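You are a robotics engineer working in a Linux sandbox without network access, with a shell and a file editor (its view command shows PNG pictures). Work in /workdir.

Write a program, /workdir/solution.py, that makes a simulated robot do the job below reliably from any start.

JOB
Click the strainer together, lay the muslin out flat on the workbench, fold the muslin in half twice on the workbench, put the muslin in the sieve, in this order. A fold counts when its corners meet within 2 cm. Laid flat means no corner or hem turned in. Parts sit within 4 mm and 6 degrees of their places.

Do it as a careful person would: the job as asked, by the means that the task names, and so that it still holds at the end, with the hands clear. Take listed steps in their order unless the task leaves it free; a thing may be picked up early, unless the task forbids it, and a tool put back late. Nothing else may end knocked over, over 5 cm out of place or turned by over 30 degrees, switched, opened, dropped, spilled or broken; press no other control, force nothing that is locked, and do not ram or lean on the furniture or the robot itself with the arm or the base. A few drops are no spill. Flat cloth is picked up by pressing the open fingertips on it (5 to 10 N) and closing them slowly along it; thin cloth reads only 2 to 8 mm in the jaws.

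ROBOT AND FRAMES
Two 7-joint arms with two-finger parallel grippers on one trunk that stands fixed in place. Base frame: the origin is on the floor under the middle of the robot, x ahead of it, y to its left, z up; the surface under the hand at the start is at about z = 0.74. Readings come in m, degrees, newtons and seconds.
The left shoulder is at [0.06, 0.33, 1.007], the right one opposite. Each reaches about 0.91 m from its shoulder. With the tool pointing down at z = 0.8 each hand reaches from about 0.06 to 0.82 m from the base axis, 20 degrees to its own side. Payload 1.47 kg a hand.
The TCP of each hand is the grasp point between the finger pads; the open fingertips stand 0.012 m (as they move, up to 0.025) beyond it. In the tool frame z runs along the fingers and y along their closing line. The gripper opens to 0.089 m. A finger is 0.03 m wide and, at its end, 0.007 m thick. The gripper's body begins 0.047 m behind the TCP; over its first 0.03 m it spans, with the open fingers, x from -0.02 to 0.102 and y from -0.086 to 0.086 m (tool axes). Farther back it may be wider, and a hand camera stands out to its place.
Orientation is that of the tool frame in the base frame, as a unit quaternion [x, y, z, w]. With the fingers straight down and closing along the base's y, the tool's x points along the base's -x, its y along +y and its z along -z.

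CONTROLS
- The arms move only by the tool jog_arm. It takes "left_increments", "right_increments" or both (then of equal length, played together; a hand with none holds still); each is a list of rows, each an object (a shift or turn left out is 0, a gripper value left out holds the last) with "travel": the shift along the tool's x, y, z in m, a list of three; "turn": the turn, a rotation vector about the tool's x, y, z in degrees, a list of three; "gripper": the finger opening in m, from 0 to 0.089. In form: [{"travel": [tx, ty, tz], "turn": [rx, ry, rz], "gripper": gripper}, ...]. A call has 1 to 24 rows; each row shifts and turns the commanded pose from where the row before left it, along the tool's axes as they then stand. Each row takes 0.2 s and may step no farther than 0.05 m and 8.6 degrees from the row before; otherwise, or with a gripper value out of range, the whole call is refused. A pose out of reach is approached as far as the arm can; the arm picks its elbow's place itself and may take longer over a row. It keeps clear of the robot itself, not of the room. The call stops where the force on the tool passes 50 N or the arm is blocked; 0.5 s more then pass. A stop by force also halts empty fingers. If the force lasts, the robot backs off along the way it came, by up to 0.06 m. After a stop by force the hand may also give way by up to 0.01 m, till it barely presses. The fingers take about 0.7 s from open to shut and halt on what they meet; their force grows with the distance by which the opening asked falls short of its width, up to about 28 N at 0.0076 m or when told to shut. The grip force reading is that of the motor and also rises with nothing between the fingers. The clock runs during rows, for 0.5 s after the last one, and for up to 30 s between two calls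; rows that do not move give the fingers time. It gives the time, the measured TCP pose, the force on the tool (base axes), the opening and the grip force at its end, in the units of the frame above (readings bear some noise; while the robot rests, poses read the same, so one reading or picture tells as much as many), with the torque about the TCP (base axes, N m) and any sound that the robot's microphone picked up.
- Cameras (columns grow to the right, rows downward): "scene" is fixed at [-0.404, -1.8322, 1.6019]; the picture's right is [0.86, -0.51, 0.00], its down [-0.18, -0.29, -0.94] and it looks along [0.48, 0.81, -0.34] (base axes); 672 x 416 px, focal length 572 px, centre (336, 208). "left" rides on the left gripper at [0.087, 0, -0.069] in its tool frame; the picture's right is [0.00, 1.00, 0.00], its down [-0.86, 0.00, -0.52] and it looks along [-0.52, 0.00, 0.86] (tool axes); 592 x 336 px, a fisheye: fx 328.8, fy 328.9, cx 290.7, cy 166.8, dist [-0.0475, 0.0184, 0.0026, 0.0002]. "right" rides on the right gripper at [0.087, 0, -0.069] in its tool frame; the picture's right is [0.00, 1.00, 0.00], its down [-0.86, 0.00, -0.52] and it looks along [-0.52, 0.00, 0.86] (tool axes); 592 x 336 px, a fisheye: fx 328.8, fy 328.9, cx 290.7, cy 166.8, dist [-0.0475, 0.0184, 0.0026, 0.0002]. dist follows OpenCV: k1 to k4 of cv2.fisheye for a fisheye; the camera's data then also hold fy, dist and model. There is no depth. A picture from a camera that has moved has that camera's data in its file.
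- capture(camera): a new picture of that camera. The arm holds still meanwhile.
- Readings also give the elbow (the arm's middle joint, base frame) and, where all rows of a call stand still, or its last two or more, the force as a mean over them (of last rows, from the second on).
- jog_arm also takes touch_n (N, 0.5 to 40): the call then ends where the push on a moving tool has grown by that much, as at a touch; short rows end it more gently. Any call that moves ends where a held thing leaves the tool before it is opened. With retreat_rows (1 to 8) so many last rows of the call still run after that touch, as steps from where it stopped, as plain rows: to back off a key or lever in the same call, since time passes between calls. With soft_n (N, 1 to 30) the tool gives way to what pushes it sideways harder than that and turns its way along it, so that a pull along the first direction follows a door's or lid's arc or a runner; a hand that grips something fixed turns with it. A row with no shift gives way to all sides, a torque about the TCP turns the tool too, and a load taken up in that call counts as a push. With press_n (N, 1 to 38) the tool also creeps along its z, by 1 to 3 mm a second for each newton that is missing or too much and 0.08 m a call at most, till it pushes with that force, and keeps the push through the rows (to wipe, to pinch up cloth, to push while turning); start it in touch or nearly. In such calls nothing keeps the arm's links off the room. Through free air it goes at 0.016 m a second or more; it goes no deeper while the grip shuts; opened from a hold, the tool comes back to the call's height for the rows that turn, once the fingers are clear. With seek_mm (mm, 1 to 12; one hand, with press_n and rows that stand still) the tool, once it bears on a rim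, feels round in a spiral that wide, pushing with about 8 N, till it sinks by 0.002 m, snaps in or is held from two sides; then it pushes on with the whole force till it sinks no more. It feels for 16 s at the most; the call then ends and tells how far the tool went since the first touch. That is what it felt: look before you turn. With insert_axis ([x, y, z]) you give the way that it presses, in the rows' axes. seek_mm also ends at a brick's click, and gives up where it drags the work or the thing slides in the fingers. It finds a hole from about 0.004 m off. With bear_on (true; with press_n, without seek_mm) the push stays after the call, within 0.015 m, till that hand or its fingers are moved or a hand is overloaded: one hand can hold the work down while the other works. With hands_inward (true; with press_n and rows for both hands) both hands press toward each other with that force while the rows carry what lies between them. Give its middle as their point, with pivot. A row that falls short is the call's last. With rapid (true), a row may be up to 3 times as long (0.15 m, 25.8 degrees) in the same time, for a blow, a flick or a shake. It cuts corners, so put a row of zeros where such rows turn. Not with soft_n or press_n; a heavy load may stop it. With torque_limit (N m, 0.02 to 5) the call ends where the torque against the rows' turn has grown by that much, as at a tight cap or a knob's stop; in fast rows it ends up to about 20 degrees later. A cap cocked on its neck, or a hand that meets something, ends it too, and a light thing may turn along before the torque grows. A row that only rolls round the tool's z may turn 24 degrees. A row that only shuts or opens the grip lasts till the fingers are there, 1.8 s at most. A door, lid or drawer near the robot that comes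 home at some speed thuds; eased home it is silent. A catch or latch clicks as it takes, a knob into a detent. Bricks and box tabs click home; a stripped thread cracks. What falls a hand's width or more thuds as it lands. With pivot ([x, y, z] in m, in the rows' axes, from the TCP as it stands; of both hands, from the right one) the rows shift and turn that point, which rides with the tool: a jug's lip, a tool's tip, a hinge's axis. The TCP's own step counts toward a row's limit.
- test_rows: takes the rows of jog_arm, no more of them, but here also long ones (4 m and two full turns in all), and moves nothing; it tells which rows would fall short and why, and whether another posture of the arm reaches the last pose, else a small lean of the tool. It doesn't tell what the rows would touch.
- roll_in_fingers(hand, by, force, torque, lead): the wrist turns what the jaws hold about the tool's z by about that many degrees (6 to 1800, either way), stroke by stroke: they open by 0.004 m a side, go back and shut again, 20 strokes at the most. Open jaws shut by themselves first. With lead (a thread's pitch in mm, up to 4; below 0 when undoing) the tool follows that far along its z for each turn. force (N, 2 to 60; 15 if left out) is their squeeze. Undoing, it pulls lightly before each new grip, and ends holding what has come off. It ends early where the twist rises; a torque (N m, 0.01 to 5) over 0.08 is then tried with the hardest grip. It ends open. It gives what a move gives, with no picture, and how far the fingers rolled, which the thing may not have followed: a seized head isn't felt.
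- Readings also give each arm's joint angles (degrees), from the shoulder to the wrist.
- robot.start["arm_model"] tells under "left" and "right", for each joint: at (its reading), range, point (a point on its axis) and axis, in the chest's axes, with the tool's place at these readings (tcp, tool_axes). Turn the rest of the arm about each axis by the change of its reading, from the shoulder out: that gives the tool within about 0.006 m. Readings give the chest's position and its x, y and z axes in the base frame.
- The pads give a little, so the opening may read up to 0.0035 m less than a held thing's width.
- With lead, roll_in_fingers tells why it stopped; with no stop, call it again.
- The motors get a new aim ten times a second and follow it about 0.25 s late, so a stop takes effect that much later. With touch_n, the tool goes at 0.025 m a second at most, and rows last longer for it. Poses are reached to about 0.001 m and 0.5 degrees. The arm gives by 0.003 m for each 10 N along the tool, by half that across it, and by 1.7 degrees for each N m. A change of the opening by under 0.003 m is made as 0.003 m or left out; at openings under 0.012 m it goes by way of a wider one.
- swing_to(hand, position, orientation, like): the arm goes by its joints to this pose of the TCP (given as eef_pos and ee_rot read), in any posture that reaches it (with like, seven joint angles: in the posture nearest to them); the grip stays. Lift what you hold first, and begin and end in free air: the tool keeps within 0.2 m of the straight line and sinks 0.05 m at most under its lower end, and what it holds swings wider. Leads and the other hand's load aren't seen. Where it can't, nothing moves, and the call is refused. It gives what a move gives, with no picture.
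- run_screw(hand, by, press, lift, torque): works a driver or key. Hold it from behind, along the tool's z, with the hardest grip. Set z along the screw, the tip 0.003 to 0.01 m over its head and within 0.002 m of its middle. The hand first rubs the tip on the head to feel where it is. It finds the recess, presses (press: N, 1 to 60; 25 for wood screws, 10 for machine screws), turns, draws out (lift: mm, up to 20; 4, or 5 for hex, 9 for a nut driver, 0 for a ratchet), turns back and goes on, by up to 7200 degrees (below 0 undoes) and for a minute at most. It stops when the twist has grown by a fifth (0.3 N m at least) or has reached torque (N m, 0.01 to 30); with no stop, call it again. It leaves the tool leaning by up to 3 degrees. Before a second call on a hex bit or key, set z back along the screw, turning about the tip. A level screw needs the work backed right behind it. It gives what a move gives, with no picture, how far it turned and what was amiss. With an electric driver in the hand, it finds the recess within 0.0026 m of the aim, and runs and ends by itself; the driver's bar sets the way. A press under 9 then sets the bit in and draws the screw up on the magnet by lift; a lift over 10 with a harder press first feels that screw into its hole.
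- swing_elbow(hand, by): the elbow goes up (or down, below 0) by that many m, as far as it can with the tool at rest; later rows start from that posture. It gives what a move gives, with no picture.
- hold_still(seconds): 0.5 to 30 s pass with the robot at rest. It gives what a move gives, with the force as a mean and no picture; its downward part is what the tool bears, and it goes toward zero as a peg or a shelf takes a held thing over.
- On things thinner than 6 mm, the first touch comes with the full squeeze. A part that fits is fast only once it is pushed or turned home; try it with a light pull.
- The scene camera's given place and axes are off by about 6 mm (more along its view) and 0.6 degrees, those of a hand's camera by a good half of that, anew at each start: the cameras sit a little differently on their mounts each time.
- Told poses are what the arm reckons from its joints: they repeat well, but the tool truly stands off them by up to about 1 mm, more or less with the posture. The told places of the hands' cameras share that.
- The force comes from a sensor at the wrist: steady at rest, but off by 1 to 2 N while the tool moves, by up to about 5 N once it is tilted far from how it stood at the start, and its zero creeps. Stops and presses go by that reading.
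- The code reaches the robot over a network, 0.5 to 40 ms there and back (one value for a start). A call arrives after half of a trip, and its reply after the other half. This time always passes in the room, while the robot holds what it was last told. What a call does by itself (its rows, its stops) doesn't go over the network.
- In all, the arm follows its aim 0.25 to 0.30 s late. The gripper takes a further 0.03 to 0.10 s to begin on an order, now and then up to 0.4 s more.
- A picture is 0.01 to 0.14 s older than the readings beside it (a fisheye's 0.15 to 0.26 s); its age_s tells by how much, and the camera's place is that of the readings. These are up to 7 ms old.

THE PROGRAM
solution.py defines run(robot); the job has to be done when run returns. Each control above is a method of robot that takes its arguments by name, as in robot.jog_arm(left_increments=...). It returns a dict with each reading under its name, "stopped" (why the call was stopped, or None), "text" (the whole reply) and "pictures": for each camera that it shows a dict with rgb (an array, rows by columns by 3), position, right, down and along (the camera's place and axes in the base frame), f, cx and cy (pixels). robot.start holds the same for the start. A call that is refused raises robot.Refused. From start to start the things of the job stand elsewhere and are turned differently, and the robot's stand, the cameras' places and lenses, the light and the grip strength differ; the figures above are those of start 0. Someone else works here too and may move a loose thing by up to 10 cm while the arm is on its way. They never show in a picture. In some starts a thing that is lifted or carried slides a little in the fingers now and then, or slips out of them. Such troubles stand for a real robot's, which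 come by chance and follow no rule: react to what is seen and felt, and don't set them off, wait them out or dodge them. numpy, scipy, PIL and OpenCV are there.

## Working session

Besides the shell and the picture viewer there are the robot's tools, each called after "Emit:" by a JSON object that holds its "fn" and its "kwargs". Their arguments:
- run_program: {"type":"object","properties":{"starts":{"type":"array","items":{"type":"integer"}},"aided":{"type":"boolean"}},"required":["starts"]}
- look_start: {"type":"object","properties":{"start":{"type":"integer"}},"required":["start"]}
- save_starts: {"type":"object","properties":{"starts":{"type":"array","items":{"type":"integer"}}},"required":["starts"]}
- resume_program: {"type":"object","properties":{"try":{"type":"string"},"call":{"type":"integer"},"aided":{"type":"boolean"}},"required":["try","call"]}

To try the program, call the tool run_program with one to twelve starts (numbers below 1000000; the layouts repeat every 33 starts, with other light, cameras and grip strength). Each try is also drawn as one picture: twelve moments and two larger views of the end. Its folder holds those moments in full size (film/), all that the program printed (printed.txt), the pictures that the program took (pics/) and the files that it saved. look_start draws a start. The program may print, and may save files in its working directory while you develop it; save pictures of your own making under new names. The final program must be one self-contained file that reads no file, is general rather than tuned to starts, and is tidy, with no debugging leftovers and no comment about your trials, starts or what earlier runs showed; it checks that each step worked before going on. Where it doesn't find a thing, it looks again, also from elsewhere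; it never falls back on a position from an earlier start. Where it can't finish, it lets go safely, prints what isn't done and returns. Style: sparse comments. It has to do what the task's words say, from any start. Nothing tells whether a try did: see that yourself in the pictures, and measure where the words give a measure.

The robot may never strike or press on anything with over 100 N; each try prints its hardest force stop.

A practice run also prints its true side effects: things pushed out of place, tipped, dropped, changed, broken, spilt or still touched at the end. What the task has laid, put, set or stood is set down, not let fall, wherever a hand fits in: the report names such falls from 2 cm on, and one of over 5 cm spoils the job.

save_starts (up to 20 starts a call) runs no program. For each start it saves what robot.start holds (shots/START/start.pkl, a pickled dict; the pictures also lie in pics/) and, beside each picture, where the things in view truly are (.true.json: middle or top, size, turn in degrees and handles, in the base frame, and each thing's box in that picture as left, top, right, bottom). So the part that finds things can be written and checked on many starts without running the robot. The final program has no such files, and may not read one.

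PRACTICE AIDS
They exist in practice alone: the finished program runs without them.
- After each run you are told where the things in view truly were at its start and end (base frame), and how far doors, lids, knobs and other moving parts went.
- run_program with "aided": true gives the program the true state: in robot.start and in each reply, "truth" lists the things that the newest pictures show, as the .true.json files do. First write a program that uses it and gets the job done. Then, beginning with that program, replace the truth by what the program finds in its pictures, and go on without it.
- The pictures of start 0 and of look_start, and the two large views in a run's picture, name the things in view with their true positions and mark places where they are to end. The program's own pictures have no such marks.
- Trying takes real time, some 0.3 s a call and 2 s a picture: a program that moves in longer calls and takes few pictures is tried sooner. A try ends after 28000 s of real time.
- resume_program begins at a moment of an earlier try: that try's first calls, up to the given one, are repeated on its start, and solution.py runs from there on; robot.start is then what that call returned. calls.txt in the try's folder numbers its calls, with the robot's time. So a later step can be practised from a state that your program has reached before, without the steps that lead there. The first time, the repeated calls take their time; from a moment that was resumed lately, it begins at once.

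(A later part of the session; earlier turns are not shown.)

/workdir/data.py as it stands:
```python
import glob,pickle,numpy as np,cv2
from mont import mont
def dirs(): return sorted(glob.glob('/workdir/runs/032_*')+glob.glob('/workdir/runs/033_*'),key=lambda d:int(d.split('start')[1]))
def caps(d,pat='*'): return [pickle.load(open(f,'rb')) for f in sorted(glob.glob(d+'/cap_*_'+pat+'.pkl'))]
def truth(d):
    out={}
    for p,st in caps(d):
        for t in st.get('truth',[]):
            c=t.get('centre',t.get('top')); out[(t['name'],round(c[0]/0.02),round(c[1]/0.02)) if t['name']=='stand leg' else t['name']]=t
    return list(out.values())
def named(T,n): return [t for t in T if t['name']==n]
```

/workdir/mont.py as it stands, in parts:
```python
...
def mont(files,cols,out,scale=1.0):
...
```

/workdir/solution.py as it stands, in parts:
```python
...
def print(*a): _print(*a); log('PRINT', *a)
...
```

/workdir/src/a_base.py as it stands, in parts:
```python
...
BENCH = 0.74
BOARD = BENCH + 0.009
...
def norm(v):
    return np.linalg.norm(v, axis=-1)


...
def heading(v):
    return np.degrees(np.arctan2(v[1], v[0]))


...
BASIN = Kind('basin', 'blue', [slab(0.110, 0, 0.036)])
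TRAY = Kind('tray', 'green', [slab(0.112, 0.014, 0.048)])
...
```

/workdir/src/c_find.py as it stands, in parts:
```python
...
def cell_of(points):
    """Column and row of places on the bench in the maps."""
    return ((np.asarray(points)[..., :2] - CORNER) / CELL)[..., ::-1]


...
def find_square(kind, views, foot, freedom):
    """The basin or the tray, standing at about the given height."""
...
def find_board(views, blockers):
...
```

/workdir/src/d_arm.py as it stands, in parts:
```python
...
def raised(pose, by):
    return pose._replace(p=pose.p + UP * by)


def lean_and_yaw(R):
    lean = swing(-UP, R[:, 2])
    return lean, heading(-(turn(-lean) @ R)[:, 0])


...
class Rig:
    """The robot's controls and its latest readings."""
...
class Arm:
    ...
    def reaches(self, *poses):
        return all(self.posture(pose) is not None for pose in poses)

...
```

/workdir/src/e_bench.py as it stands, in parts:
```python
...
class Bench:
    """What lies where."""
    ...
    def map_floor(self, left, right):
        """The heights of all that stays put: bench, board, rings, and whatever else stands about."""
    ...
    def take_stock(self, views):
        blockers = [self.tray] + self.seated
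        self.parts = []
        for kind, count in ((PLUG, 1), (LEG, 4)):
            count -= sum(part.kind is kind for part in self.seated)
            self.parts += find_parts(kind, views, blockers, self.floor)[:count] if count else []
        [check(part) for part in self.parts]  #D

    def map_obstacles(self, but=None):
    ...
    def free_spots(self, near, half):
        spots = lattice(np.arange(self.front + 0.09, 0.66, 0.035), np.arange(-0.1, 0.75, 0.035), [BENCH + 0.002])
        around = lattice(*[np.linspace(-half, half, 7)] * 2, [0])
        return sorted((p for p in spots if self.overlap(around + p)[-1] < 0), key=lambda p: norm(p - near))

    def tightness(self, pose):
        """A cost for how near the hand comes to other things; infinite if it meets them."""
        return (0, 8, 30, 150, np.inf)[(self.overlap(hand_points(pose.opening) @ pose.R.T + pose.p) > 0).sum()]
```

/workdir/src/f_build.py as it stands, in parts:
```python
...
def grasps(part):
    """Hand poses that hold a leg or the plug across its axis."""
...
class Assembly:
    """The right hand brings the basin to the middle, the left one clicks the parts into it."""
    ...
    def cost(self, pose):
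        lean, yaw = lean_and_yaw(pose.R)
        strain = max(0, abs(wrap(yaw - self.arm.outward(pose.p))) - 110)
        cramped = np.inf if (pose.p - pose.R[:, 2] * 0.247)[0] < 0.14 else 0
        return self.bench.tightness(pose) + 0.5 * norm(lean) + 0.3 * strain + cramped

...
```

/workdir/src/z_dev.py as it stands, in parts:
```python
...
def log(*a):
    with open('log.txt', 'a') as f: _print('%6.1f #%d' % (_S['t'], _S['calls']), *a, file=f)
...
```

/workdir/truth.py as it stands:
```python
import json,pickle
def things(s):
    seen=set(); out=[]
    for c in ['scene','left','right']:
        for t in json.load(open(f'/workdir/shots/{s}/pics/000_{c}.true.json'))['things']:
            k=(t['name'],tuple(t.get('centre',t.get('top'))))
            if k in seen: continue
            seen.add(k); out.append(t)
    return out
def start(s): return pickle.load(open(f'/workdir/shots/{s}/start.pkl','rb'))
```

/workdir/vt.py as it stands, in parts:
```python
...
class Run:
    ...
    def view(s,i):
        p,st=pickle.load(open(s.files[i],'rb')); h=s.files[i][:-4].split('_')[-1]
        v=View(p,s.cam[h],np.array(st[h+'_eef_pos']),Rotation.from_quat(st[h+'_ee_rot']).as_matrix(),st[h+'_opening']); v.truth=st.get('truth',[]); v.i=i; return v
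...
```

View /workdir/runs/035_start20/film.png

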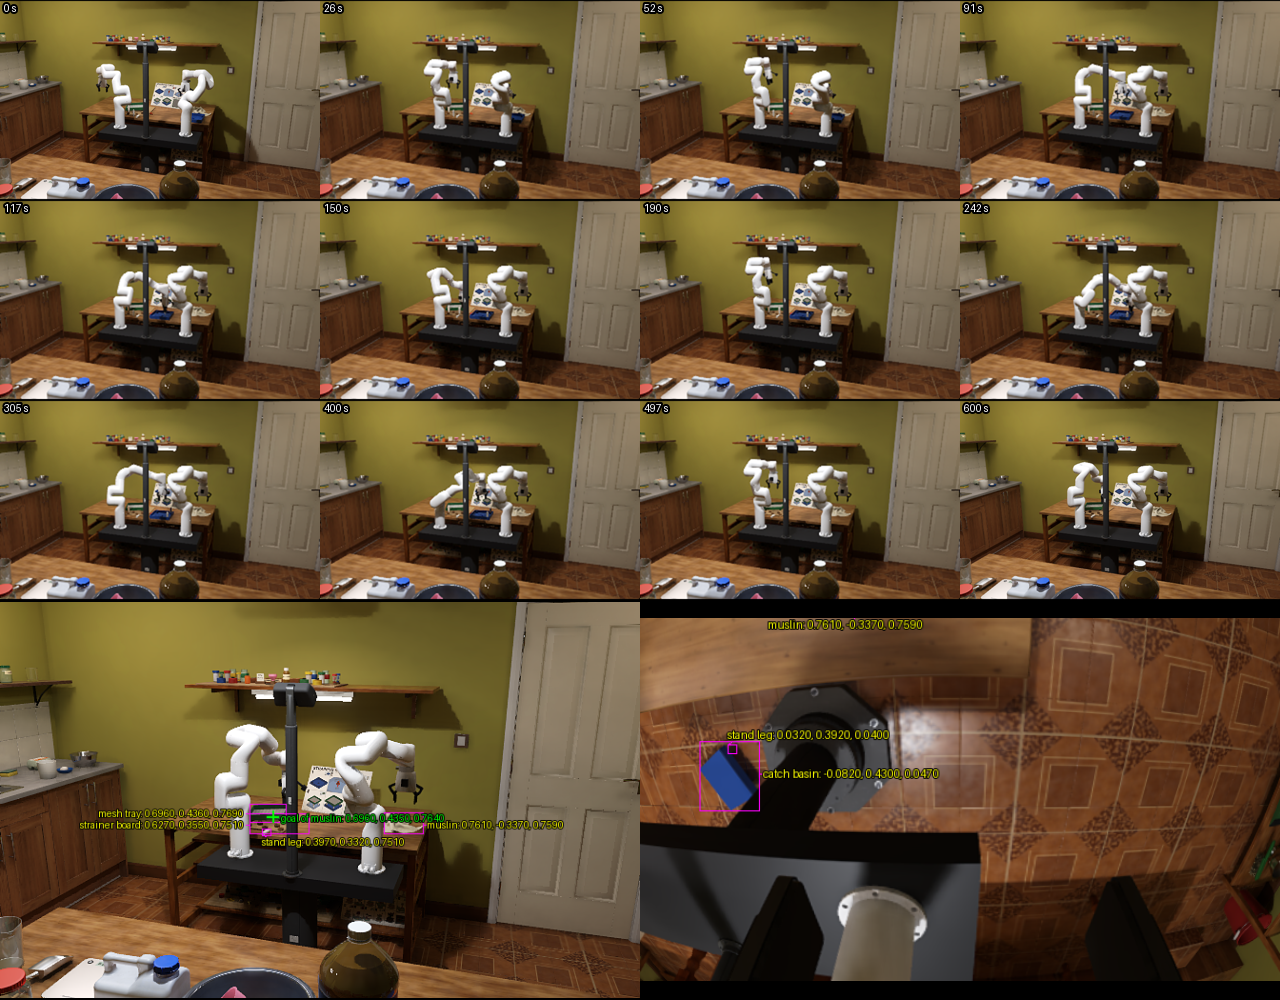

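```bash
cd /workdir && cat > lg.sh <<'E'
#!/bin/bash
# lg.sh run start [from_call to_call]
awk -v a=${3:-0} -v b=${4:-99999} '{n=substr($2,2)+0; if ($2 ~ /^#/ && n>=a && n<=b) print}' /workdir/runs/$(printf %03d $1)_start$2/log.txt | sed -E 's/ +/ /g; s/^ ?[0-9.]+ //; s/\[ /[/g; s/ \]/]/g; s/array//g' | cut -c1-${W:-170}
E
chmod +x lg.sh; ./lg.sh 35 20 90 330 | grep -v ' \. l\|known\|in hand\|refit\|carry'
```

```text
#90 before pick [-0.1134 0.823 0.] 0.8660714285714286
#93 picked 0.022
#94 !! ['stopped in row 12 (left hand): the held thing left the tool; the commanded pose is now the measured one']
#94 PRINT trying again: stopped in row 12 (left hand): the held thing left the tool; the commanded pose is now the measured one
#124 CHECK plug [0.537 0.164 0.754] err [-0. -0.3 0.5] tilt 113/113 m 1.73
#124 CHECK leg [0.404 0.278 0.751] err [-0.9 -0.2 -0.] tilt 90/90 m 1.70
#124 CHECK leg [0.508 0.296 0.79] err [-0.3 -0.5 0.] tilt 0/0 m 1.43
#124 CHECK leg [0.523 0.434 0.79] err [-0.1 0.7 0.] tilt 0/0 m 1.39
#130 CHECK basin [0.516 0.03 0.758] err [0.1 0.3 0.] tilt 0/0 yaw 0.4 m 0.95
#136 CHECK leg [0.508 0.296 0.79] err [-0.3 0.2 0.] tilt 0/0 m 1.46
#136 plan leg 3 [(([0.5077, 0.2962, 0.808]), ([0., -0., 0.]), 165.0, 0), (([0.5987, -0.0511, 0.805]), ([0., -0., 0.]), 135.0, 0)]
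#139 before pick [-0.1213 -0.3512 0.] 0.39473684210526316
#142 picked 0.022
#146 CHECK basin [0.509 0.03 0.758] err [-6.6 0.3 0.] tilt 0/0 yaw 0.3 m 0.70 at hover
#148 first stop [0.3394 -0.4512 22.2364]
#149 light press [1.0394 -0.9512 22.2364] False
#150 !! ['the left tool went since the first touch: [0.0035, 0.0041, -0.0207]', 'stopped in row 6 (left hand): it sank and bears again, or is held from two sides; the com
#150 pressed [4.6394 3.2488 1.3364] False
#155 !! ['heard: snap']
#155 push_on True -0.0002586398650020749 True
#156 PRINT trying again: the left hand fell short
#186 CHECK plug [0.538 0.163 0.754] err [0.6 -0.6 0.5] tilt 113/113 m 1.65
#186 CHECK leg [0.405 0.278 0.751] err [-0.5 -0.2 -0.] tilt 90/90 m 1.58
#186 CHECK leg [0.523 0.434 0.79] err [0.4 0.7 0.] tilt 0/0 m 1.19
#186 CHECK leg [0.6 -0.048 0.781] err [0.8 0.6 -6.] tilt 0/0 m 1.07
#192 CHECK basin [0.517 0.032 0.758] err [0.7 0.2 0.] tilt 0/0 yaw -0.2 m 0.86
#193 !! ['left hand out of reach, approached as far as the arm can: row 4 (row 4: joint 1 at its end (1 is at the shoulder); short by 0.016 m and 1.0 degrees)']
#202 CHECK leg [0.599 -0.049 0.79] err [0.1 0.2 3.] tilt 0/0 m 1.19
#202 plan leg 3 [(([0.5991, -0.0488, 0.808]), ([0., -0., 0.]), 105.0, 0), (([0.5999, -0.0486, 0.805]), ([0., -0., 0.]), 105.0, 0)]
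#205 before pick [0.0597 -1.3765 0.] 0.4247787610619469
#208 picked 0.0216
#211 CHECK basin [0.521 0.038 0.758] err [1.6 11.5 -18.] tilt 0/7 yaw 1.6 m 0.67 at hover
#213 first stop [0.0867 0.7817 3.9364]
#214 pressed [1.5867 -0.7183 3.7364] False
#216 PRINT trying again: the left hand fell short
#246 CHECK plug [0.537 0.166 0.754] err [-0.1 -0.4 0.5] tilt 113/113 m 1.63
#246 CHECK leg [0.404 0.278 0.751] err [-1. 0.1 -0.] tilt 90/90 m 1.71
#246 CHECK leg [0.523 0.434 0.79] err [-0.2 1. 0.] tilt 0/0 m 1.47
#246 CHECK leg [0.607 -0.042 0.781] err [0.1 1. -6.] tilt 0/0 m 1.12
#252 CHECK basin [0.522 0.036 0.758] err [0.7 0.2 0.] tilt 0/0 yaw 0.4 m 0.90
#258 CHECK leg [0.607 -0.043 0.79] err [-0.3 0.3 3.] tilt 0/0 m 1.20
#258 plan leg 3 [(([0.6067, -0.0427, 0.808]), ([0., -0., 0.]), -150.0, 0), (([0.607 , -0.0423, 0.805]), ([0., -0., 0.]), -150.0, 0)]
#261 before pick [1.3492 0.7086 0.] 0.7964601769911505
#264 picked 0.022
#267 CHECK basin [0.513 0.024 0.758] err [-10.7 -12.7 -29.] tilt 0/2 yaw -0.5 m 0.77 at hover
#274 !! ['heard: thud']
#274 PRINT trying again: the leg did not go in
#275 !! ['heard: thud']
#304 CHECK plug [0.483 0.224 0.763] err [-0.4 0.6 9.5] tilt 113/113 m 1.30
#304 CHECK leg [0.396 0.332 0.751] err [-0.5 -0.3 -0.1] tilt 90/90 m 1.67
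#304 CHECK leg [0.542 0.565 0.751] err [-0.2 1.4 -0.] tilt 90/90 m 1.66
#305 !! ["left hand out of reach, approached as far as the arm can: row 16 (row 16: the arm would meet the robot's body; short by 0.009 m and 2.0 degrees)"]
```

```bash
cd /workdir && ./lg.sh 35 1 190 350 | grep -v ' \. l\|known\|refit\|carry' | head -30; echo; ./lg.sh 35 7 230 350 | grep -v ' \. l\|known\|refit\|carry' | tail -14
```

```text
#194 CHECK basin [0.463 0.035 0.758] err [-0.6 1. 0.] tilt 0/0 yaw -0.6 m 0.88
#200 CHECK tray [0.633 0.44 0.772] err [-1. 0.7 -0.9] tilt 0/0 yaw -0.4 m 0.99
#203 before pick [-1.0912 -2.1435 0.] 0.9
#206 picked 0.0053
#211 CHECK tray [0.462 0.036 0.866] err [0.3 1.1 -0.2] tilt 0/1 yaw -0.1 m 0.00 expected in hand
#211 CHECK tray [0.462 0.035 0.865] err [0.3 0.4 -0.5] tilt 1/1 yaw -0.4 m 1.00 seen in hand
#212 first stop [-0.943 0.2381 6.8]
#217 push_on True 0.000741360134997926 False
#218 PRINT trying again: the left hand fell short
#254 CHECK basin [0.536 0.127 0.758] err [71.6 93.8 0.] tilt 0/0 yaw -0.1 m 0.29
#260 CHECK basin [0.468 0.033 0.758] err [3.6 -0.1 0.] tilt 0/0 yaw 0.0 m 0.36
#266 CHECK tray [0.464 0.032 0.841] err [-0.4 -0.3 0.9] tilt 1/0 yaw 0.1 m 1.00
#269 before pick [-0.3214 -0.6251 0.] 0.6197183098591549
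#272 picked 0.0053
#275 CHECK tray [0.468 0.032 0.867] err [0.1 0.3 2.5] tilt 0/1 yaw 0.1 m 0.00 expected in hand
#275 CHECK tray [0.471 0.032 0.863] err [2.7 0.2 -0.5] tilt 8/1 yaw -0.8 m 0.00 seen in hand
#276 first stop [-1.0324 -0.07 10.6]
#281 push_on True 0.001341360134997971 False
#282 PRINT trying again: the left hand fell short
#318 CHECK basin [0.534 0.126 0.758] err [68.3 94.9 0.] tilt 0/0 yaw -0.2 m 0.29
#324 CHECK basin [0.469 0.032 0.758] err [3.4 0.9 0.] tilt 0/0 yaw 0.0 m 0.35
#330 CHECK tray [0.464 0.032 0.84] err [-1.3 0.5 -0.3] tilt 0/0 yaw 0.1 m 0.99
#333 before pick [-0.3354 -1.5307 0.] 0.6142857142857143
#336 picked 0.0053
#339 CHECK tray [0.47 0.033 0.866] err [-0.9 -0.4 2.1] tilt 0/1 yaw -0.1 m 0.00 expected in hand
#339 CHECK tray [0.47 0.033 0.862] err [-0.8 -0.4 -2.1] tilt 11/1 yaw -1.5 m 1.00 seen in hand
#340 first stop [-0.9807 -0.1264 11.2]
#345 push_on True 4.136013499789204e-05 False
#347 END wall 564 cpu 28

#253 CHECK leg [0.45 0.114 0.823] err [0.3 -0.3 0.3] tilt 0/0 m 0.00 in hand
#255 first stop [-0.2365 -0.479 22.3632]
#256 light press [-0.1365 -0.579 22.3632] False
#257 !! ['the left tool went since the first touch: [0.0042, -0.0007, -0.0219]', 'heard: snap', 'stopped in row 6 (left hand): it sank and bears again, or is held from tw
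#257 pressed [4.1635 -1.379 0.5632] True
#265 CHECK basin [0.368 0.03 0.758] err [1.6 -0.6 0.] tilt 0/0 yaw 0.2 m 0.88
#271 CHECK tray [0.543 0.324 0.773] err [1. -0.1 0.3] tilt 0/0 yaw 0.1 m 0.88
#274 before pick [0.4957 0.6358 0.] 0.8169014084507042
#277 picked 0.0048
#281 CHECK tray [0.367 0.029 0.864] err [1.3 0.3 1.2] tilt 0/0 yaw 0.3 m 0.00 expected in hand
#281 CHECK tray [0.366 0.029 0.864] err [-0. 0.1 1.] tilt 1/0 yaw -0.0 m 1.00 seen in hand
#282 first stop [0.1632 0.2798 0.2]
#287 push_on True 0.000541360134997948 False
#289 END wall 492 cpu 28
```

```bash
cd /workdir && for r in 027 028 029 030 031; do echo == $r; grep -c snap runs/${r}_start7/log.txt; done; awk '/^def run\(robot\)/{f=1} f' runs/031_start7/solution.py | cut -c1-200; cut -c1-200 runs/031_start7/log.txt | tail -25; cut -c1-300 runs/031_start7/printed.txt | tail; ./lg.sh 35 7 278 290 | grep ' \. '; ./lg.sh 35 7 | grep 'pressed\|push_on'; ./lg.sh 35 1 | grep 'pressed\|push_on'; python3 -c "
from truth import *
for t in things(7): print({k:v for k,v in t.items() if k not in('box','corners','own_corners')})" | cut -c1-250
```

```text
== 027
0
== 028
0
== 029
2
== 030
2
== 031
2
def run(robot):
    b = Bot(robot)
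    def rep(tag, *names):
        print(tag, b.s['time'], [(t['name'][-4:], t['centre'], t['yaw'], t['tilt']) for t in b.truth if t['name'] in names])
    def txt(): print('   ', [l[:70] for l in b.s['text'].split('\n') if not l.startswith(('time', 'left_', 'right_', 'chest', 'right joints', 'left joints', 'truth', 'taken'))], b.pos('left'), b.force
    h = 'left'
    b.cap('right')
    def sock(sx, sy, off=0):
        B = b.thing('catch basin')[0]; c = np.array(B['centre']); a = (B['yaw'] + 45) % 90 - 45
        return c + rot('z', a) @ [sx * 0.082 + off, sy * 0.082, 0]
    b.grip(h, 0.03); b.move(h, b.pos(h) + UP * 0.04); b.grip(h, 0)
    for sx, sy in ((1, -1), (-1, -1), (1, 1), (0.3, -0.3)):
        s = sock(sx, sy)
        b.go({h: [(xyz(s, 0.905),), (xyz(s, 0.835 + 0.0245 + 0.005),)]})
        for n in (8, 15, 25, 38):
            b.play({h: [(b.pos(h), b.rot(h))] * 6}, press_n=n); txt()
        b.move(h, xyz(s, 0.905))
        b.cap('right'); rep('pressed', 'mesh tray', 'catch basin')
   left at [ 0.3026 -0.0444  0.8861] err [ -2.6   4.7 -18.9] [ 0.7 -0.2  0. ] [ 23   2  34 129  -2  49  58] F [0.0, -0.1, -0.2] g 0.0 19.4 t 206.5 wall 30
   !! ['stops so far: 1, the hardest at 50 N']
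   left at [0.4769 0.106  0.864 ] err [ 0.1 -0.1 -0.5] [-0.2 -0.1 -0.2] [  9   9  20 125  -4  47  31] F [0.2, 0.1, -0.1] g 0.0 19.3 t 208.7 wall 32
   !! ['stops so far: 1, the hardest at 50 N']
   left at [0.4765 0.1061 0.8585] err [-0.4  0.1 -5.5] [0.1 0.1 0.1] [  9  10  20 125  -5  46  32] F [-2.7, 1.8, 8.2] g 0.0 17.8 t 210.4 wall 34
   !! ['stops so far: 1, the hardest at 50 N']
   left at [0.477  0.1058 0.8584] err [ 0.5 -0.3 -0.1] [-0.1  0.1  0.1] [  9  10  20 125  -5  46  32] F [-3.8, 2.3, 14.7] g 0.0 18.0 t 212.2 wall 37
   !! ['stops so far: 1, the hardest at 50 N']
   left at [0.4784 0.1047 0.8584] err [ 1.4 -1.1  0. ] [-0.  -0.   0.1] [  9  10  20 125  -5  46  31] F [-6.7, 4.2, 25.0] g 0.0 18.1 t 213.9 wall 40
   !! ['stops so far: 1, the hardest at 50 N']
   left at [0.4803 0.1035 0.8582] err [ 1.9 -1.2 -0.2] [-0.2  0.1 -0. ] [  9  10  20 124  -5  46  31] F [-8.2, 5.3, 37.9] g 0.0 18.0 t 215.7 wall 43
   !! ['stops so far: 1, the hardest at 50 N']
   left at [0.4726 0.1084 0.8817] err [ -4.2   2.3 -23.3] [-0.  -0.2 -0. ] [  9   6  20 125  -3  49  30] F [0.0, 0.0, -0.6] g 0.0 20.1 t 216.6 wall 44
   !! ['stops so far: 1, the hardest at 50 N']
   left at [ 0.4186 -0.0002  0.865 ] err [ 0.9 -0.8  0.5] [ 0.1 -0.   0.1] [ 18  12  25 122  -7  48  47] F [-0.1, 0.0, 0.1] g 0.0 19.3 t 218.4 wall 45
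   !! ['stops so far: 1, the hardest at 50 N']
   left at [ 0.4194 -0.0002  0.8584] err [ 0.8  0.  -6.6] [-0.1  0.1 -0. ] [ 18  12  25 122  -7  47  47] F [-1.4, 1.9, 7.9] g 0.0 17.8 t 220.2 wall 47
   !! ['stops so far: 1, the hardest at 50 N']
   left at [ 0.4195 -0.0004  0.8583] err [ 0.1 -0.2 -0.1] [0. 0. 0.] [ 18  13  25 122  -7  47  47] F [-4.0, 4.4, 15.4] g 0.0 18.3 t 221.9 wall 50
   !! ['stops so far: 1, the hardest at 50 N']
   left at [ 0.4202 -0.0012  0.8584] err [ 0.7 -0.8  0.1] [-0.1  0.  -0. ] [ 18  13  25 122  -7  47  47] F [-6.3, 5.7, 24.3] g 0.0 17.7 t 223.6 wall 52
   !! ['stops so far: 1, the hardest at 50 N']
   left at [ 0.4221 -0.0031  0.8582] err [ 1.9 -1.9 -0.2] [ 0.   0.  -0.1] [ 18  13  25 121  -8  46  48] F [-6.9, 6.8, 36.4] g 0.0 17.9 t 225.4 wall 55
   !! ['stops so far: 1, the hardest at 50 N']
   left at [0.4139 0.0044 0.8837] err [ -3.8   3.8 -21.3] [ 0.2  0.1 -0.2] [ 18   8  26 122  -5  50  46] F [-0.3, -0.1, -0.4] g 0.0 19.9 t 226.3 wall 56
    ['stops so far: 1, the hardest at 50 N'] [0.4765 0.1061 0.8585] [-2.7  1.8  8.2] [0.04, 0.12, -0.04] 0.0 snap
    ['stops so far: 1, the hardest at 50 N'] [0.477  0.1058 0.8584] [-3.8  2.3 14.7] [0.08, 0.22, -0.09] 0.0 snap
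    ['stops so far: 1, the hardest at 50 N'] [0.4784 0.1047 0.8584] [-6.7  4.2 25. ] [0.1, 0.39, -0.14] 0.0 snap
    ['stops so far: 1, the hardest at 50 N'] [0.4803 0.1035 0.8582] [-8.2  5.3 37.9] [0.14, 0.62, -0.16] 0.0 snap
pressed 216.6 [('asin', [0.394, 0.026, 0.758], -92.0, 0), ('tray', [0.394, 0.026, 0.84], 178.0, 0)]
    ['stops so far: 1, the hardest at 50 N'] [ 0.4194 -0.0002  0.8584] [-1.4  1.9  7.9] [0.06, 0.09, -0.02] 0.0 snap
    ['stops so far: 1, the hardest at 50 N'] [ 0.4195 -0.0004  0.8583] [-4.   4.4 15.4] [0.13, 0.2, 0.0] 0.0 snap
    ['stops so far: 1, the hardest at 50 N'] [ 0.4202 -0.0012  0.8584] [-6.3  5.7 24.3] [0.15, 0.34, -0.02] 0.0 snap
    ['stops so far: 1, the hardest at 50 N'] [ 0.4221 -0.0031  0.8582] [-6.9  6.8 36.4] [0.18, 0.52, -0.22] 0.0 snap
pressed 226.3 [('asin', [0.397, 0.023, 0.758], -92.0, 0), ('tray', [0.397, 0.023, 0.84], 178.0, 0)]
#278 . l [0.4079 0.0319 0.8928] [142 -52 -86 122 -55 74 82] F [0.3, 0.1, -2.1] g 0.0053 23.1 
#279 . l [0.368 -0.0809 0.8879] [166 -52 -95 110 -55 75 90] F [0.1, -0.1, -2.0] g 0.0053 22.8 
#282 . l [0.3681 -0.0793 0.8642] [167 -53 -97 111 -57 72 90] F [-0.1, -0.2, -0.8] g 0.0048 22.9 {'touch_n': 4}
#283 . l [0.3681 -0.0792 0.8643] [167 -53 -97 111 -57 72 90] F [0.0, -0.1, 0.4] g 0.03 0.0 
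#284 . l [0.3682 -0.0787 0.9386] [164 -49 -90 106 -50 80 88] F [0.3, -0.2, 0.1] g 0.03 0.0 
#285 . l [0.3681 0.0307 0.8991] [137 -43 -82 128 -47 68 125] F [0.7, 0.0, 0.0] g 0.0 19.1 
#286 . l [0.3676 0.0297 0.8591] [140 -44 -89 131 -51 63 127] F [0.0, -0.2, 0.8] g 0.0 19.5 {'touch_n': 4}
#287 . l [0.3682 0.0293 0.8588] [140 -43 -89 131 -51 62 127] F [-3.2, 5.1, 20.6] g 0.0 18.1 {'press_n': 22}
#288 . l [0.367 0.0314 0.9084] [136 -43 -80 128 -46 69 125] F [0.7, 0.3, -0.2] g 0.0 19.7 
#289 . l [0.3611 0.4289 1.0008] [80 -86 -49 133 -57 116 42] F [0.2, -0.2, 0.1] g 0.0888 0.1 
#80 pressed [1.6047 4.7799 0.7205] True
#101 pressed [1.0018 -0.5999 0.5364] True
#123 pressed [0.6096 -1.6043 3.4632] True
#144 pressed [0.7377 -0.8002 0.3364] True
#257 pressed [4.1635 -1.379 0.5632] True
#287 push_on True 0.000541360134997948 False
#81 pressed [0.8004 -0.2848 -0.3795] True
#103 pressed [0.0885 -0.8326 0.5364] True
#125 pressed [0.2674 -0.5906 0.8364] True
#146 pressed [0.0231 -1.5415 0.5364] True
#186 pressed [1.0711 -0.2787 -0.9585] True
#217 push_on True 0.000741360134997926 False
#281 push_on True 0.001341360134997971 False
#345 push_on True 4.136013499789204e-05 False
{'name': 'catch basin', 'centre': [0.373, -0.278, 0.758], 'size': [0.22, 0.22, 0.036], 'yaw': -96.0, 'tilt': 0, 'foot_top_z': [0.74, 0.776]}
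{'name': 'mesh tray', 'centre': [0.542, 0.324, 0.773], 'size': [0.224, 0.224, 0.048], 'yaw': -176.0, 'tilt': 0, 'foot_top_z': [0.749, 0.797]}
{'name': 'drain plug', 'centre': [0.372, 0.362, 0.766], 'size': [0.03, 0.03, 0.034], 'yaw': 169.0, 'tilt': 0, 'foot_top_z': [0.749, 0.783]}
{'name': 'stand leg', 'centre': [0.347, 0.491, 0.79], 'size': [0.022, 0.022, 0.082], 'yaw': -60.0, 'tilt': 0, 'foot_top_z': [0.749, 0.831]}
{'name': 'stand leg', 'centre': [0.313, 0.399, 0.79], 'size': [0.022, 0.022, 0.082], 'yaw': -170.0, 'tilt': 0, 'foot_top_z': [0.749, 0.831]}
{'name': 'stand leg', 'centre': [0.281, 0.35, 0.79], 'size': [0.022, 0.022, 0.082], 'yaw': -53.0, 'tilt': 0, 'foot_top_z': [0.749, 0.831]}
{'name': 'stand leg', 'centre': [0.336, 0.25, 0.79], 'size': [0.022, 0.022, 0.082], 'yaw': 113.0, 'tilt': 0, 'foot_top_z': [0.749, 0.831]}
{'name': 'muslin', 'centre': [0.611, -0.288, 0.76], 'top_z': 0.802, 'lies_open': 0.33}
{'name': 'workbench', 'top': [0.63, 0.3, 0.74], 'size': [1.48, 0.78], 'yaw': -90.0}
{'name': 'sieve', 'top': [0.542, 0.324, 0.767], 'size': [0.208, 0.208], 'yaw': -176.0}
{'name': 'strainer board', 'centre': [0.451, 0.353, 0.751], 'size': [0.25, 0.365, 0.023], 'yaw': -99.0, 'tilt': 0, 'foot_top_z': [0.74, 0.763]}
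{'name': 'strainer leaflet', 'centre': [0.808, 0.068, 0.873], 'size': [0.42, 0.193, 0.265], 'yaw': -90.0, 'tilt': 0, 'foot_top_z': [0.74, 1.005]}
```

```bash
cd /workdir && head -11 runs/031_start7/printed.txt | sed 's/stops so far: 1, the hardest at 50 N//' | cut -c1-200; grep -n snap runs/031_start7/log.txt | cut -c1-200; tail -8 runs/030_start7/printed.txt | sed 's/stops so far: 1, the hardest at 50 N//'| cut -c1-200;  ./lg.sh 35 1 205 350 | grep '!!'; ./lg.sh 35 7 258 350 | grep '!!'
```

```text
    [''] [ 0.4635 -0.0501  0.861 ] [-2.2  2.6  8.9] [0.09, 0.2, -0.01] 0.0 None
    [''] [ 0.4641 -0.0506  0.8608] [-2.8  4.  13.9] [0.11, 0.3, -0.06] 0.0 None
    [''] [ 0.4647 -0.0517  0.8605] [-4.4  5.1 24.1] [0.16, 0.48, -0.06] 0.0 None
    [''] [ 0.4665 -0.0535  0.8601] [-6.8  7.6 37.6] [0.23, 0.7, -0.04] 0.0 None
pressed 196.7 [('asin', [0.39, 0.03, 0.758], -92.0, 0), ('tray', [0.39, 0.03, 0.841], 178.0, 0)]
    [''] [ 0.3058 -0.051   0.8595] [-1.5  1.1  7.9] [0.03, 0.13, -0.03] 0.0 snap
    ['heard: snap', ''] [ 0.3062 -0.0523  0.8584] [-2.4  1.9 15. ] [0.04, 0.19, 0.04] 0.0 snap
    [''] [ 0.3063 -0.0526  0.8583] [-4.6  5.6 23.9] [0.12, 0.27, 0.06] 0.0 snap
    [''] [ 0.3079 -0.0549  0.8582] [-4.   6.9 36. ] [0.18, 0.39, 0.06] 0.0 snap
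pressed 206.5 [('asin', [0.392, 0.027, 0.758], -92.0, 0), ('tray', [0.391, 0.028, 0.84], 178.0, 0)]
    [''] [0.4765 0.1061 0.8585] [-2.7  1.8  8.2] [0.04, 0.12, -0.04] 0.0 snap
17:   !! ['heard: snap', 'stops so far: 1, the hardest at 50 N']
23:   !! ['heard: snap', 'stops so far: 1, the hardest at 50 N']
    [] [0.5352 0.4341 0.7977] [-0.1 -0.1  0.2] [0.01, -0.03, 0.0] 0.03
    [] [0.5348 0.4341 0.7973] [-0.4  0.1  2.2] [-0.01, 0.34, -0.01] 0.0048
    [] [0.5335 0.4344 0.8931] [-0.1  0.1 -2.3] [0.21, 0.01, 0.0] 0.0048
lift 175.5 [('tray', [0.54, 0.325, 0.867], -176.0, 1)]
    [] [0.3878 0.1424 0.8909] [ 0.1  0.4 -2.3] [0.17, 0.02, -0.01] 0.0053
over 180.5 [('asin', [0.388, 0.032, 0.758], -90.0, 0), ('tray', [0.386, 0.032, 0.865], 180.0, 1)]
    ['stopped in row 16 (left hand): the force on the tool changed by as muc'] [0.3877 0.1419 0.8646] [ 0.3 -0.5 -1.4] [0.07, 0.04, 0.11] 0.0053
touch 184.3 [('asin', [0.388, 0.032, 0.758], -90.0, 0), ('tray', [0.387, 0.032, 0.84], 180.0, 0)]
```

```bash
cd /workdir && ./lg.sh 35 1 205 218 | grep ' \. '; ./lg.sh 35 1 271 277 | grep ' \. '; python3 -c "
from vt import *
r=Run(35,1)
for i in (211,275,339): print([(t['name'][-4:],t['centre'],t['tilt']) for t in r.view(i).truth if t['name'][-4:] in('asin','tray',' leg')])"; sed -n 205,220p runs/035_start1/calls.txt | tr '\n' ';'
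```

```text
#205 . l [0.7322 0.3914 0.7965] [-35 67 57 64 -54 74 81] F [-0.3, 0.1, -0.1] g 0.0297 0.0 {'touch_n': 6}
#206 . l [0.732 0.3914 0.7961] [-35 67 57 64 -54 74 81] F [-0.5, 0.1, -0.2] g 0.0053 26.9 
#207 . l [0.5466 0.2002 0.8407] [-50 47 76 115 -52 64 82] F [0.1, 0.0, -2.4] g 0.0049 26.7 
#208 . l [0.4659 -0.0635 0.8929] [-11 50 76 97 -51 74 76] F [0.1, 0.4, -2.0] g 0.0049 26.5 
#209 . l [0.4598 -0.0742 0.8901] [-10 52 76 96 -52 75 76] F [-0.4, 0.3, -2.1] g 0.0049 27.0 
#212 . l [0.4613 -0.0748 0.8708] [-9 53 74 97 -53 73 76] F [-0.3, 0.3, -2.1] g 0.0049 26.2 {'touch_n': 4}
#213 . l [0.4613 -0.0749 0.8709] [-9 53 74 97 -53 73 76] F [-0.2, 0.3, -0.1] g 0.0301 0.0 
#214 . l [0.4609 -0.0748 0.9462] [-10 48 79 92 -48 81 74] F [-0.1, 0.1, 0.1] g 0.0301 0.2 
#215 . l [0.4629 0.0346 0.8986] [-32 36 79 114 -40 65 118] F [-0.3, -0.1, 0.0] g 0.0 22.5 
#216 . l [0.464 0.0353 0.8589] [-29 39 74 116 -44 61 120] F [-0.6, 0.7, 0.7] g 0.0 22.7 {'touch_n': 4}
#217 . l [0.4652 0.0334 0.859] [-29 39 74 116 -44 60 120] F [-3.8, 5.4, 21.5] g 0.0 21.8 {'press_n': 22}
#218 . l [0.4622 0.0374 0.9062] [-34 35 81 114 -39 65 118] F [-0.2, 0.4, -0.3] g 0.0 22.6 
#271 . l [0.5739 0.0297 0.8654] [10 32 25 93 -16 59 -50] F [0.0, 0.3, 0.3] g 0.0304 0.1 {'touch_n': 6}
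#272 . l [0.5739 0.0298 0.8655] [10 32 25 93 -16 58 -51] F [0.2, 1.4, 0.2] g 0.0053 26.8 
#273 . l [0.5781 0.0307 0.8903] [10 31 26 91 -15 62 -52] F [-0.1, 0.2, -2.1] g 0.0049 26.9 
#276 . l [0.5766 0.031 0.8746] [10 32 25 92 -15 60 -51] F [-1.1, 0.5, -1.4] g 0.0049 26.7 {'touch_n': 4}
#277 . l [0.5767 0.0309 0.8747] [10 32 25 92 -15 60 -51] F [-0.3, 0.3, 0.0] g 0.0301 0.1 
[('asin', [0.464, 0.034, 0.758], 0), ('tray', [0.462, 0.035, 0.866], 1), (' leg', [0.546, 0.116, 0.787], 0), (' leg', [0.382, 0.117, 0.787], 0), (' leg', [0.382, -0.047, 0.787], 0), (' leg', [0.546, -0.048, 0.787], 0)]
[('asin', [0.464, 0.033, 0.758], 0), ('tray', [0.468, 0.032, 0.864], 1), (' leg', [0.547, 0.114, 0.787], 0), (' leg', [0.383, 0.116, 0.787], 0), (' leg', [0.381, -0.048, 0.787], 0), (' leg', [0.545, -0.05, 0.787], 0)]
[('asin', [0.465, 0.032, 0.758], 0), ('tray', [0.471, 0.033, 0.864], 1), (' leg', [0.548, 0.113, 0.787], 0), (' leg', [0.384, 0.115, 0.787], 0), (' leg', [0.382, -0.049, 0.787], 0), (' leg', [0.546, -0.051, 0.787], 0)]
205 347.9 s jog_arm;206 349.0 s jog_arm;207 354.6 s jog_arm;208 360.0 s jog_arm;209 360.9 s jog_arm;210 361.9 s hold_still;211 361.9 s capture;212 364.4 s jog_arm;213 365.3 s jog_arm;214 366.5 s jog_arm;215 369.0 s jog_arm;216 372.0 s jog_arm;217 373.7 s jog_arm;218 374.7 s jog_arm;219 375.6 s jog_arm;220 377.0 s jog_arm;
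```

```bash
cd /workdir && cat >> vt.py <<'E'
def fake_rig():
    from truth import start
    class R_: pass
    r=R_(); r.start=start(0); return Rig(r)
def rebuild(r):
    rig=fake_rig(); b=Bench(rig)
    R=[r.view(i) for i in r.ids if 'right' in r.files[i][-10:]][:5]; L=[r.view(i) for i in r.ids if 'left' in r.files[i][-10:]]
    V=L[:7]; b.basin=b.home=find_square(BASIN,R,BENCH,'xyw'); b.tray=find_square(TRAY,V,BOARD,'xyzw'); b.board=find_board(V,[b.tray,b.basin]); b.map_floor(V,R); b.take_stock(V)
    return rig,b,L
def showmap(b,k=0,extra=()):
    im=cv2.applyColorMap(np.uint8(np.clip((b.maps[k]-0.73)*2500,0,255)),cv2.COLORMAP_TURBO)
    for p in extra: cv2.circle(im,tuple(cell_of(p).round().astype(int).tolist()),1,(255,255,255),-1)
    return np.ascontiguousarray(im[20:380,300:760][::-1,::-1])
E
cat > t12.py <<'E'
from vt import *
ims=[]
for s in (12,29,5,20):
    r=Run(35,s); rig,b,L=rebuild(r); A=Assembly(rig,b)
    if s==20: L=[v for v in L if v.i<=130]
    b.basin=find_square(BASIN,L[-2:],BENCH,'xyw'); b.filled={1,2,3} if s!=20 else set(); b.tray=find_square(TRAY,L[-9:-2],BOARD,'xyzw'); b.take_stock(L[-11:-2])
    b.map_obstacles(); ims.append(showmap(b,0,b.free_spots(b.basin.p,0.057)))
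    for p in b.parts:
        b.map_obstacles(but=p); G=list(grasps(p))
        if p.tilt<10: continue
        print(s,p.kind.name,p.centre,round(p.tilt),round(heading(p.axis)),[(round(lean_and_yaw(g.R)[1]),round(norm(lean_and_yaw(g.R)[0])),b.tightness(g),A.cost(g)<np.inf and 1,rig.left.reaches(g,raised(g,0.08))*1) for g in G])
mont(ims,2,'tmp/m.jpg',1.3)
E
python3 t12.py | sed 's/np.False_/0/g'
```

```text
12 plug [0.2913 0.3508 0.7535] 113 177 [(177, 0, 30, 1, 1), (177, 15, 8, 1, 0), (177, 30, 8, 1, 0), (177, 38, 0, 0, 0), (177, 45, 0, 0, 0), (177, 52, 0, 0, 0), (177, 58, 150, 0, 0), (-3, 0, 30, 1, 0), (-3, 15, 8, 1, 0), (-3, 30, 8, 1, 0), (-3, 38, 0, 1, 0), (-3, 45, 0, 1, 0), (-3, 52, 0, 1, 0), (-3, 58, 0, 1, 0)]
12 leg [0.4242 0.3556 0.7599] 90 -96 [(-96, 0, inf, 0, 1), (-96, 15, inf, 0, 1), (-96, 30, inf, 0, 1), (-96, 38, inf, 0, 1), (-96, 45, inf, 0, 1), (-96, 52, inf, 0, 1), (-96, 58, inf, 0, 1), (84, 0, inf, 0, 1), (84, 15, inf, 0, 1), (84, 30, inf, 0, 1), (84, 38, inf, 0, 1), (84, 45, inf, 0, 1), (84, 52, inf, 0, 1), (84, 58, inf, 0, 1)]
29 plug [0.2807 0.3591 0.7568] 52 -168 [(-168, 30, 0, 0, 0), (-168, 38, 0, 0, 0), (-168, 45, 0, 0, 0), (-168, 52, 0, 0, 0), (-168, 58, inf, 0, 0)]
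29 leg [0.267  0.2683 0.7509] 90 -171 [(-171, 0, 0, 1, 0), (-171, 15, 0, 1, 0), (-171, 30, 0, 0, 0), (-171, 38, 0, 0, 0), (-171, 45, 0, 0, 0), (-171, 52, 8, 0, 0), (-171, 58, inf, 0, 0), (9, 0, 0, 1, 0), (9, 15, 0, 1, 0), (9, 30, 0, 1, 0), (9, 38, 0, 1, 0), (9, 45, 0, 1, 0), (9, 52, 0, 1, 0), (9, 58, 0, 1, 0)]
5 leg [0.5413 0.1729 0.751 ] 90 -48 [(-48, 0, inf, 0, 1), (-48, 15, inf, 0, 1), (-48, 30, inf, 0, 1), (-48, 38, inf, 0, 1), (-48, 45, inf, 0, 1), (-48, 52, inf, 0, 1), (-48, 58, inf, 0, 0), (132, 0, inf, 0, 1), (132, 15, inf, 0, 1), (132, 30, inf, 0, 1), (132, 38, inf, 0, 1), (132, 45, inf, 0, 1), (132, 52, inf, 0, 1), (132, 58, inf, 0, 1)]
20 plug [0.537  0.1637 0.7535] 113 -86 [(-86, 0, 30, 1, 1), (-86, 15, 30, 1, 1), (-86, 30, 30, 1, 1), (-86, 38, 30, 1, 1), (-86, 45, 30, 1, 1), (-86, 52, 30, 1, 1), (-86, 58, 150, 1, 1), (94, 0, 30, 1, 1), (94, 15, 30, 1, 1), (94, 30, 30, 1, 1), (94, 38, 30, 1, 1), (94, 45, 150, 1, 1), (94, 52, inf, 0, 1), (94, 58, inf, 0, 1)]
20 leg [0.4041 0.2778 0.751 ] 90 179 [(179, 0, inf, 0, 1), (179, 15, 0, 1, 1), (179, 30, 0, 1, 1), (179, 38, 0, 1, 0), (179, 45, 0, 1, 0), (179, 52, 0, 1, 0), (179, 58, 0, 1, 0), (-1, 0, 0, 1, 0), (-1, 15, 0, 1, 0), (-1, 30, 0, 1, 0), (-1, 38, 150, 1, 0), (-1, 45, inf, 0, 0), (-1, 52, inf, 0, 0), (-1, 58, inf, 0, 0)]
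```

View /workdir/tmp/m.jpg

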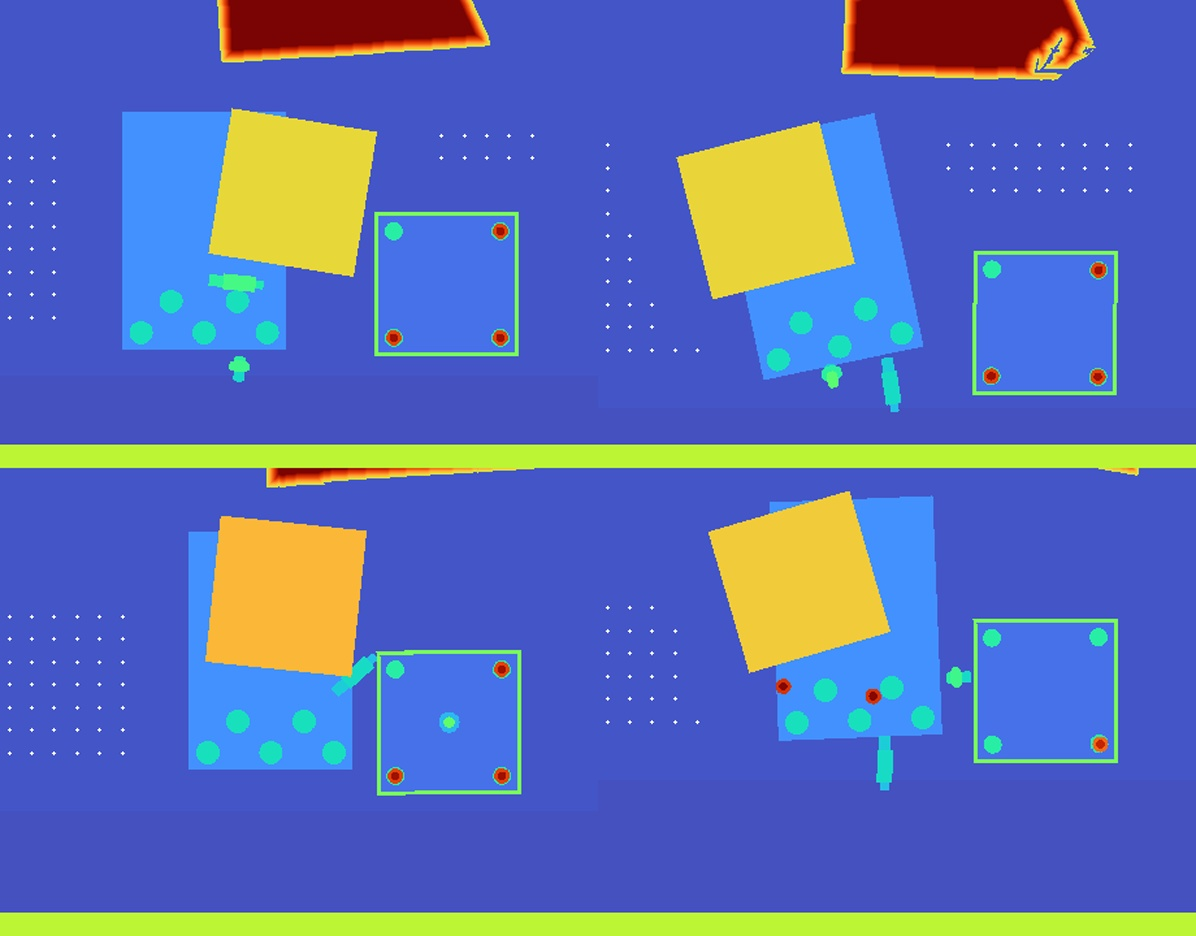

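```bash
cd /workdir && for s in 5 18; do echo == $s; ./lg.sh 35 $s 15 62 | grep -v ' \. l\| \. r\|known\|in hand\|refit\|carry\|rim'; done; echo == 4; ./lg.sh 35 4 15 230 | grep -v ' \. l\| \. r\|known\|in hand\|refit\|carry\|rim\|before\|picked' | cut -c1-130 | head -42; for s in 7 29 5 18; do ./lg.sh 35 $s | grep -B1 'not where' | grep refit; done
```

```text
== 5
#38 CHECK tray [0.662 0.263 0.774] err [0.1 -0.2 0.5] tilt 0/0 yaw 0.3 m 0.95
#38 front 0.33051728848849726 side -0.49646399376375894 board [0.5785 0.302 0.74] 0.1899192107746635
#38 CHECK plug [0.455 0.305 0.766] err [-0.2 -0.2 0.] tilt 0/0 m 1.65
#38 CHECK leg [0.513 0.134 0.751] err [-0.4 -0.6 -0.] tilt 90/90 m 1.79
#38 CHECK leg [0.391 0.118 0.751] err [-1.3 -1.4 -0.] tilt 90/90 m 1.74
#38 CHECK leg [0.456 0.444 0.781] err [-0.8 -0.2 0.] tilt 0/0 m 1.51
#38 CHECK leg [0.41 0.242 0.79] err [0. -0.1 0.] tilt 0/0 m 1.39
#41 before drag [2.0921 -0.3615 0.] 0.6835443037974683
#60 CHECK basin [0.465 0.031 0.758] err [-1.3 -0.3 0.] tilt 0/0 yaw 0.0 m 0.97 [1.1815 0.4713 -1.6619 0.098 0.1732 0.0376]
== 18
#38 CHECK tray [0.682 0.333 0.773] err [-1.2 0. 0.] tilt 2/0 yaw 0.3 m 0.94
#38 front 0.38025026250695476 side -0.49818198216563186 board [0.6222 0.3267 0.74] 6.443310122883369
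#38 CHECK plug [0.459 0.352 0.766] err [-1.2 -0.5 0.] tilt 0/0 m 1.63
#38 CHECK leg [0.399 0.286 0.751] err [-0.8 -0.5 -0.] tilt 90/90 m 1.80
#38 CHECK leg [0.533 0.35 0.79] err [-0.5 -0.6 0.] tilt 0/0 m 1.71
#38 CHECK leg [0.518 0.293 0.79] err [-0.3 -0.7 0.] tilt 0/0 m 1.55
#38 CHECK leg [0.587 0.066 0.781] err [-1. -0.3 0.] tilt 0/0 m 1.41
#41 before drag [-0.9212 -0.4081 0.] 0.9466666666666667
#60 CHECK basin [0.517 0.031 0.758] err [-1.2 0.5 0.] tilt 0/0 yaw 0.1 m 0.99 [4.7 2.4295 0.8729 -0.0784 -0.0208 0.2255]
== 4
#38 CHECK tray [0.631 0.177 0.766] err [1.4 -0.9 -3.3] tilt 4/3 yaw 0.2 m 0.95
#38 front 0.38032391050388503 side -0.49908928327162444 board [0.6051 0.3049 0.74] 0.06216478481651702
#38 CHECK plug [0.639 0.405 0.766] err [0.3 0.1 0.] tilt 0/0 m 1.49
#38 CHECK leg [0.464 0.24 0.79] err [0.3 -1.5 0.] tilt 0/0 m 1.60
#38 CHECK leg [0.464 0.475 0.751] err [-0.2 -0.5 -0.] tilt 90/90 m 1.56
#38 CHECK leg [0.683 0.32 0.79] err [0.2 -0.3 0.] tilt 0/0 m 1.48
#38 CHECK leg [0.408 0.336 0.781] err [0.4 -0.3 0.] tilt 0/0 m 1.39
#61 CHECK basin [0.514 0.028 0.758] err [-0. 0.4 0.] tilt 0/0 yaw -0.1 m 0.89 [3.7639 0.5481 1.7698 -0.0612 0.0028 0.1273]
#67 CHECK plug [0.639 0.407 0.766] err [0.4 0.2 0.] tilt 0/0 m 1.79
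#67 plan plug 0 [(([0.6394, 0.4072, 0.793]), ([0., -0., 0.]), 120.0, 0), (([0.514 , 0.0284, 0.79]), ([0., -0., 0.]), 75.0, 0)]
#77 CHECK basin [0.511 0.028 0.758] err [-0.5 37. 0.] tilt 0/0 yaw -0.5 m 0.68 at hover
#79 first stop [0.1863 0.1027 -0.3795]
#80 pressed [2.4863 -2.0973 -1.6795] False
#86 push_on True -0.0011586398650020868 False
#87 PRINT trying again: the left hand fell short
#117 CHECK plug [0.516 0.024 0.757] err [1.2 -0.9 -5.] tilt 0/0 m 1.52
#117 CHECK leg [0.686 0.404 0.76] err [1.4 0.2 -0.1] tilt 90/90 m 1.84
#117 CHECK leg [0.464 0.477 0.751] err [0. 0.9 -0.] tilt 90/90 m 1.78
#117 CHECK leg [0.408 0.336 0.781] err [0.4 0.4 0.] tilt 0/0 m 1.66
#117 CHECK leg [0.464 0.245 0.79] err [-0. 0. 0.] tilt 0/0 m 1.56
#123 CHECK basin [0.512 -0.01 0.758] err [0.4 -0.3 0.] tilt 0/0 yaw -0.4 m 1.00
#129 CHECK plug [0.516 0.025 0.766] err [0.6 0. 4.] tilt 0/0 m 1.71
#129 plan plug 0 [(([0.5156, 0.025 , 0.793]), ([0., -0., 0.]), 120.0, 0), (([0.5124, -0.0103, 0.79]), ([0., -0., 0.]), 120.0, 0)]
#138 CHECK basin [0.512 -0.01 0.758] err [-0.1 0. 0.] tilt 0/0 yaw -0.5 m 1.00 at hover
#140 first stop [0.8336 -0.2323 11.7205]
#141 light press [0.8336 -0.3323 8.9205] False
#142 !! ['the left tool went since the first touch: [-0.005, -0.0031, -0.0008]']
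#142 pressed [-4.4664 -3.3323 8.2205] False
#149 PRINT trying again: the plug did not go in
#179 CHECK plug [0.532 0.513 0.754] err [1.1 0.5 0.5] tilt 113/113 m 1.75
#179 CHECK leg [0.686 0.404 0.76] err [1.3 0.3 -0.1] tilt 90/90 m 1.81
#179 CHECK leg [0.464 0.477 0.751] err [-0.1 0.6 -0.] tilt 90/90 m 1.77
#179 CHECK leg [0.408 0.336 0.781] err [0.4 0.5 0.] tilt 0/0 m 1.61
#179 CHECK leg [0.464 0.245 0.79] err [0. -0.1 0.] tilt 0/0 m 1.58
#185 CHECK basin [0.515 -0.017 0.758] err [0.6 0.5 0.] tilt 0/0 yaw 0.0 m 1.00
#191 CHECK leg [0.464 0.244 0.79] err [-0.4 -0.8 0.] tilt 0/0 m 1.63
#191 plan leg 1 [(([0.4636, 0.2442, 0.808]), ([0., -0., 0.]), 165.0, 0), (([0.434, -0.1 , 0.805]), ([0., -0., 0.]), 135.0, 0)]
#201 CHECK basin [0.515 -0.016 0.758] err [0.9 0.7 0.] tilt 0/0 yaw 0.1 m 0.76 at hover
#203 first stop [0.1915 -0.1843 1.3364]
#204 !! ['heard: snap']
#204 pressed [0.4915 -1.3843 -0.0636] True
#212 CHECK leg [0.408 0.336 0.781] err [0.2 -0.1 0.] tilt 0/0 m 1.62
#152 refit [0.5664 -0.2135 0.7509] 90 0.34 free [0.5686 -0.2118 0.7472] 100 0.33
#110 refit [0.5899 -0.2013 0.751] 90 0.27 free [0.5899 -0.203 0.7443] 99 0.34
#66 refit [0.4513 0.3008 0.7535] 113 0.09 free [0.4514 0.2998 0.751] 111 0.1
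#92 refit [0.578 0.0764 0.781] 0 0.11 free [0.5764 0.0779 0.7931] 0 0.06
```

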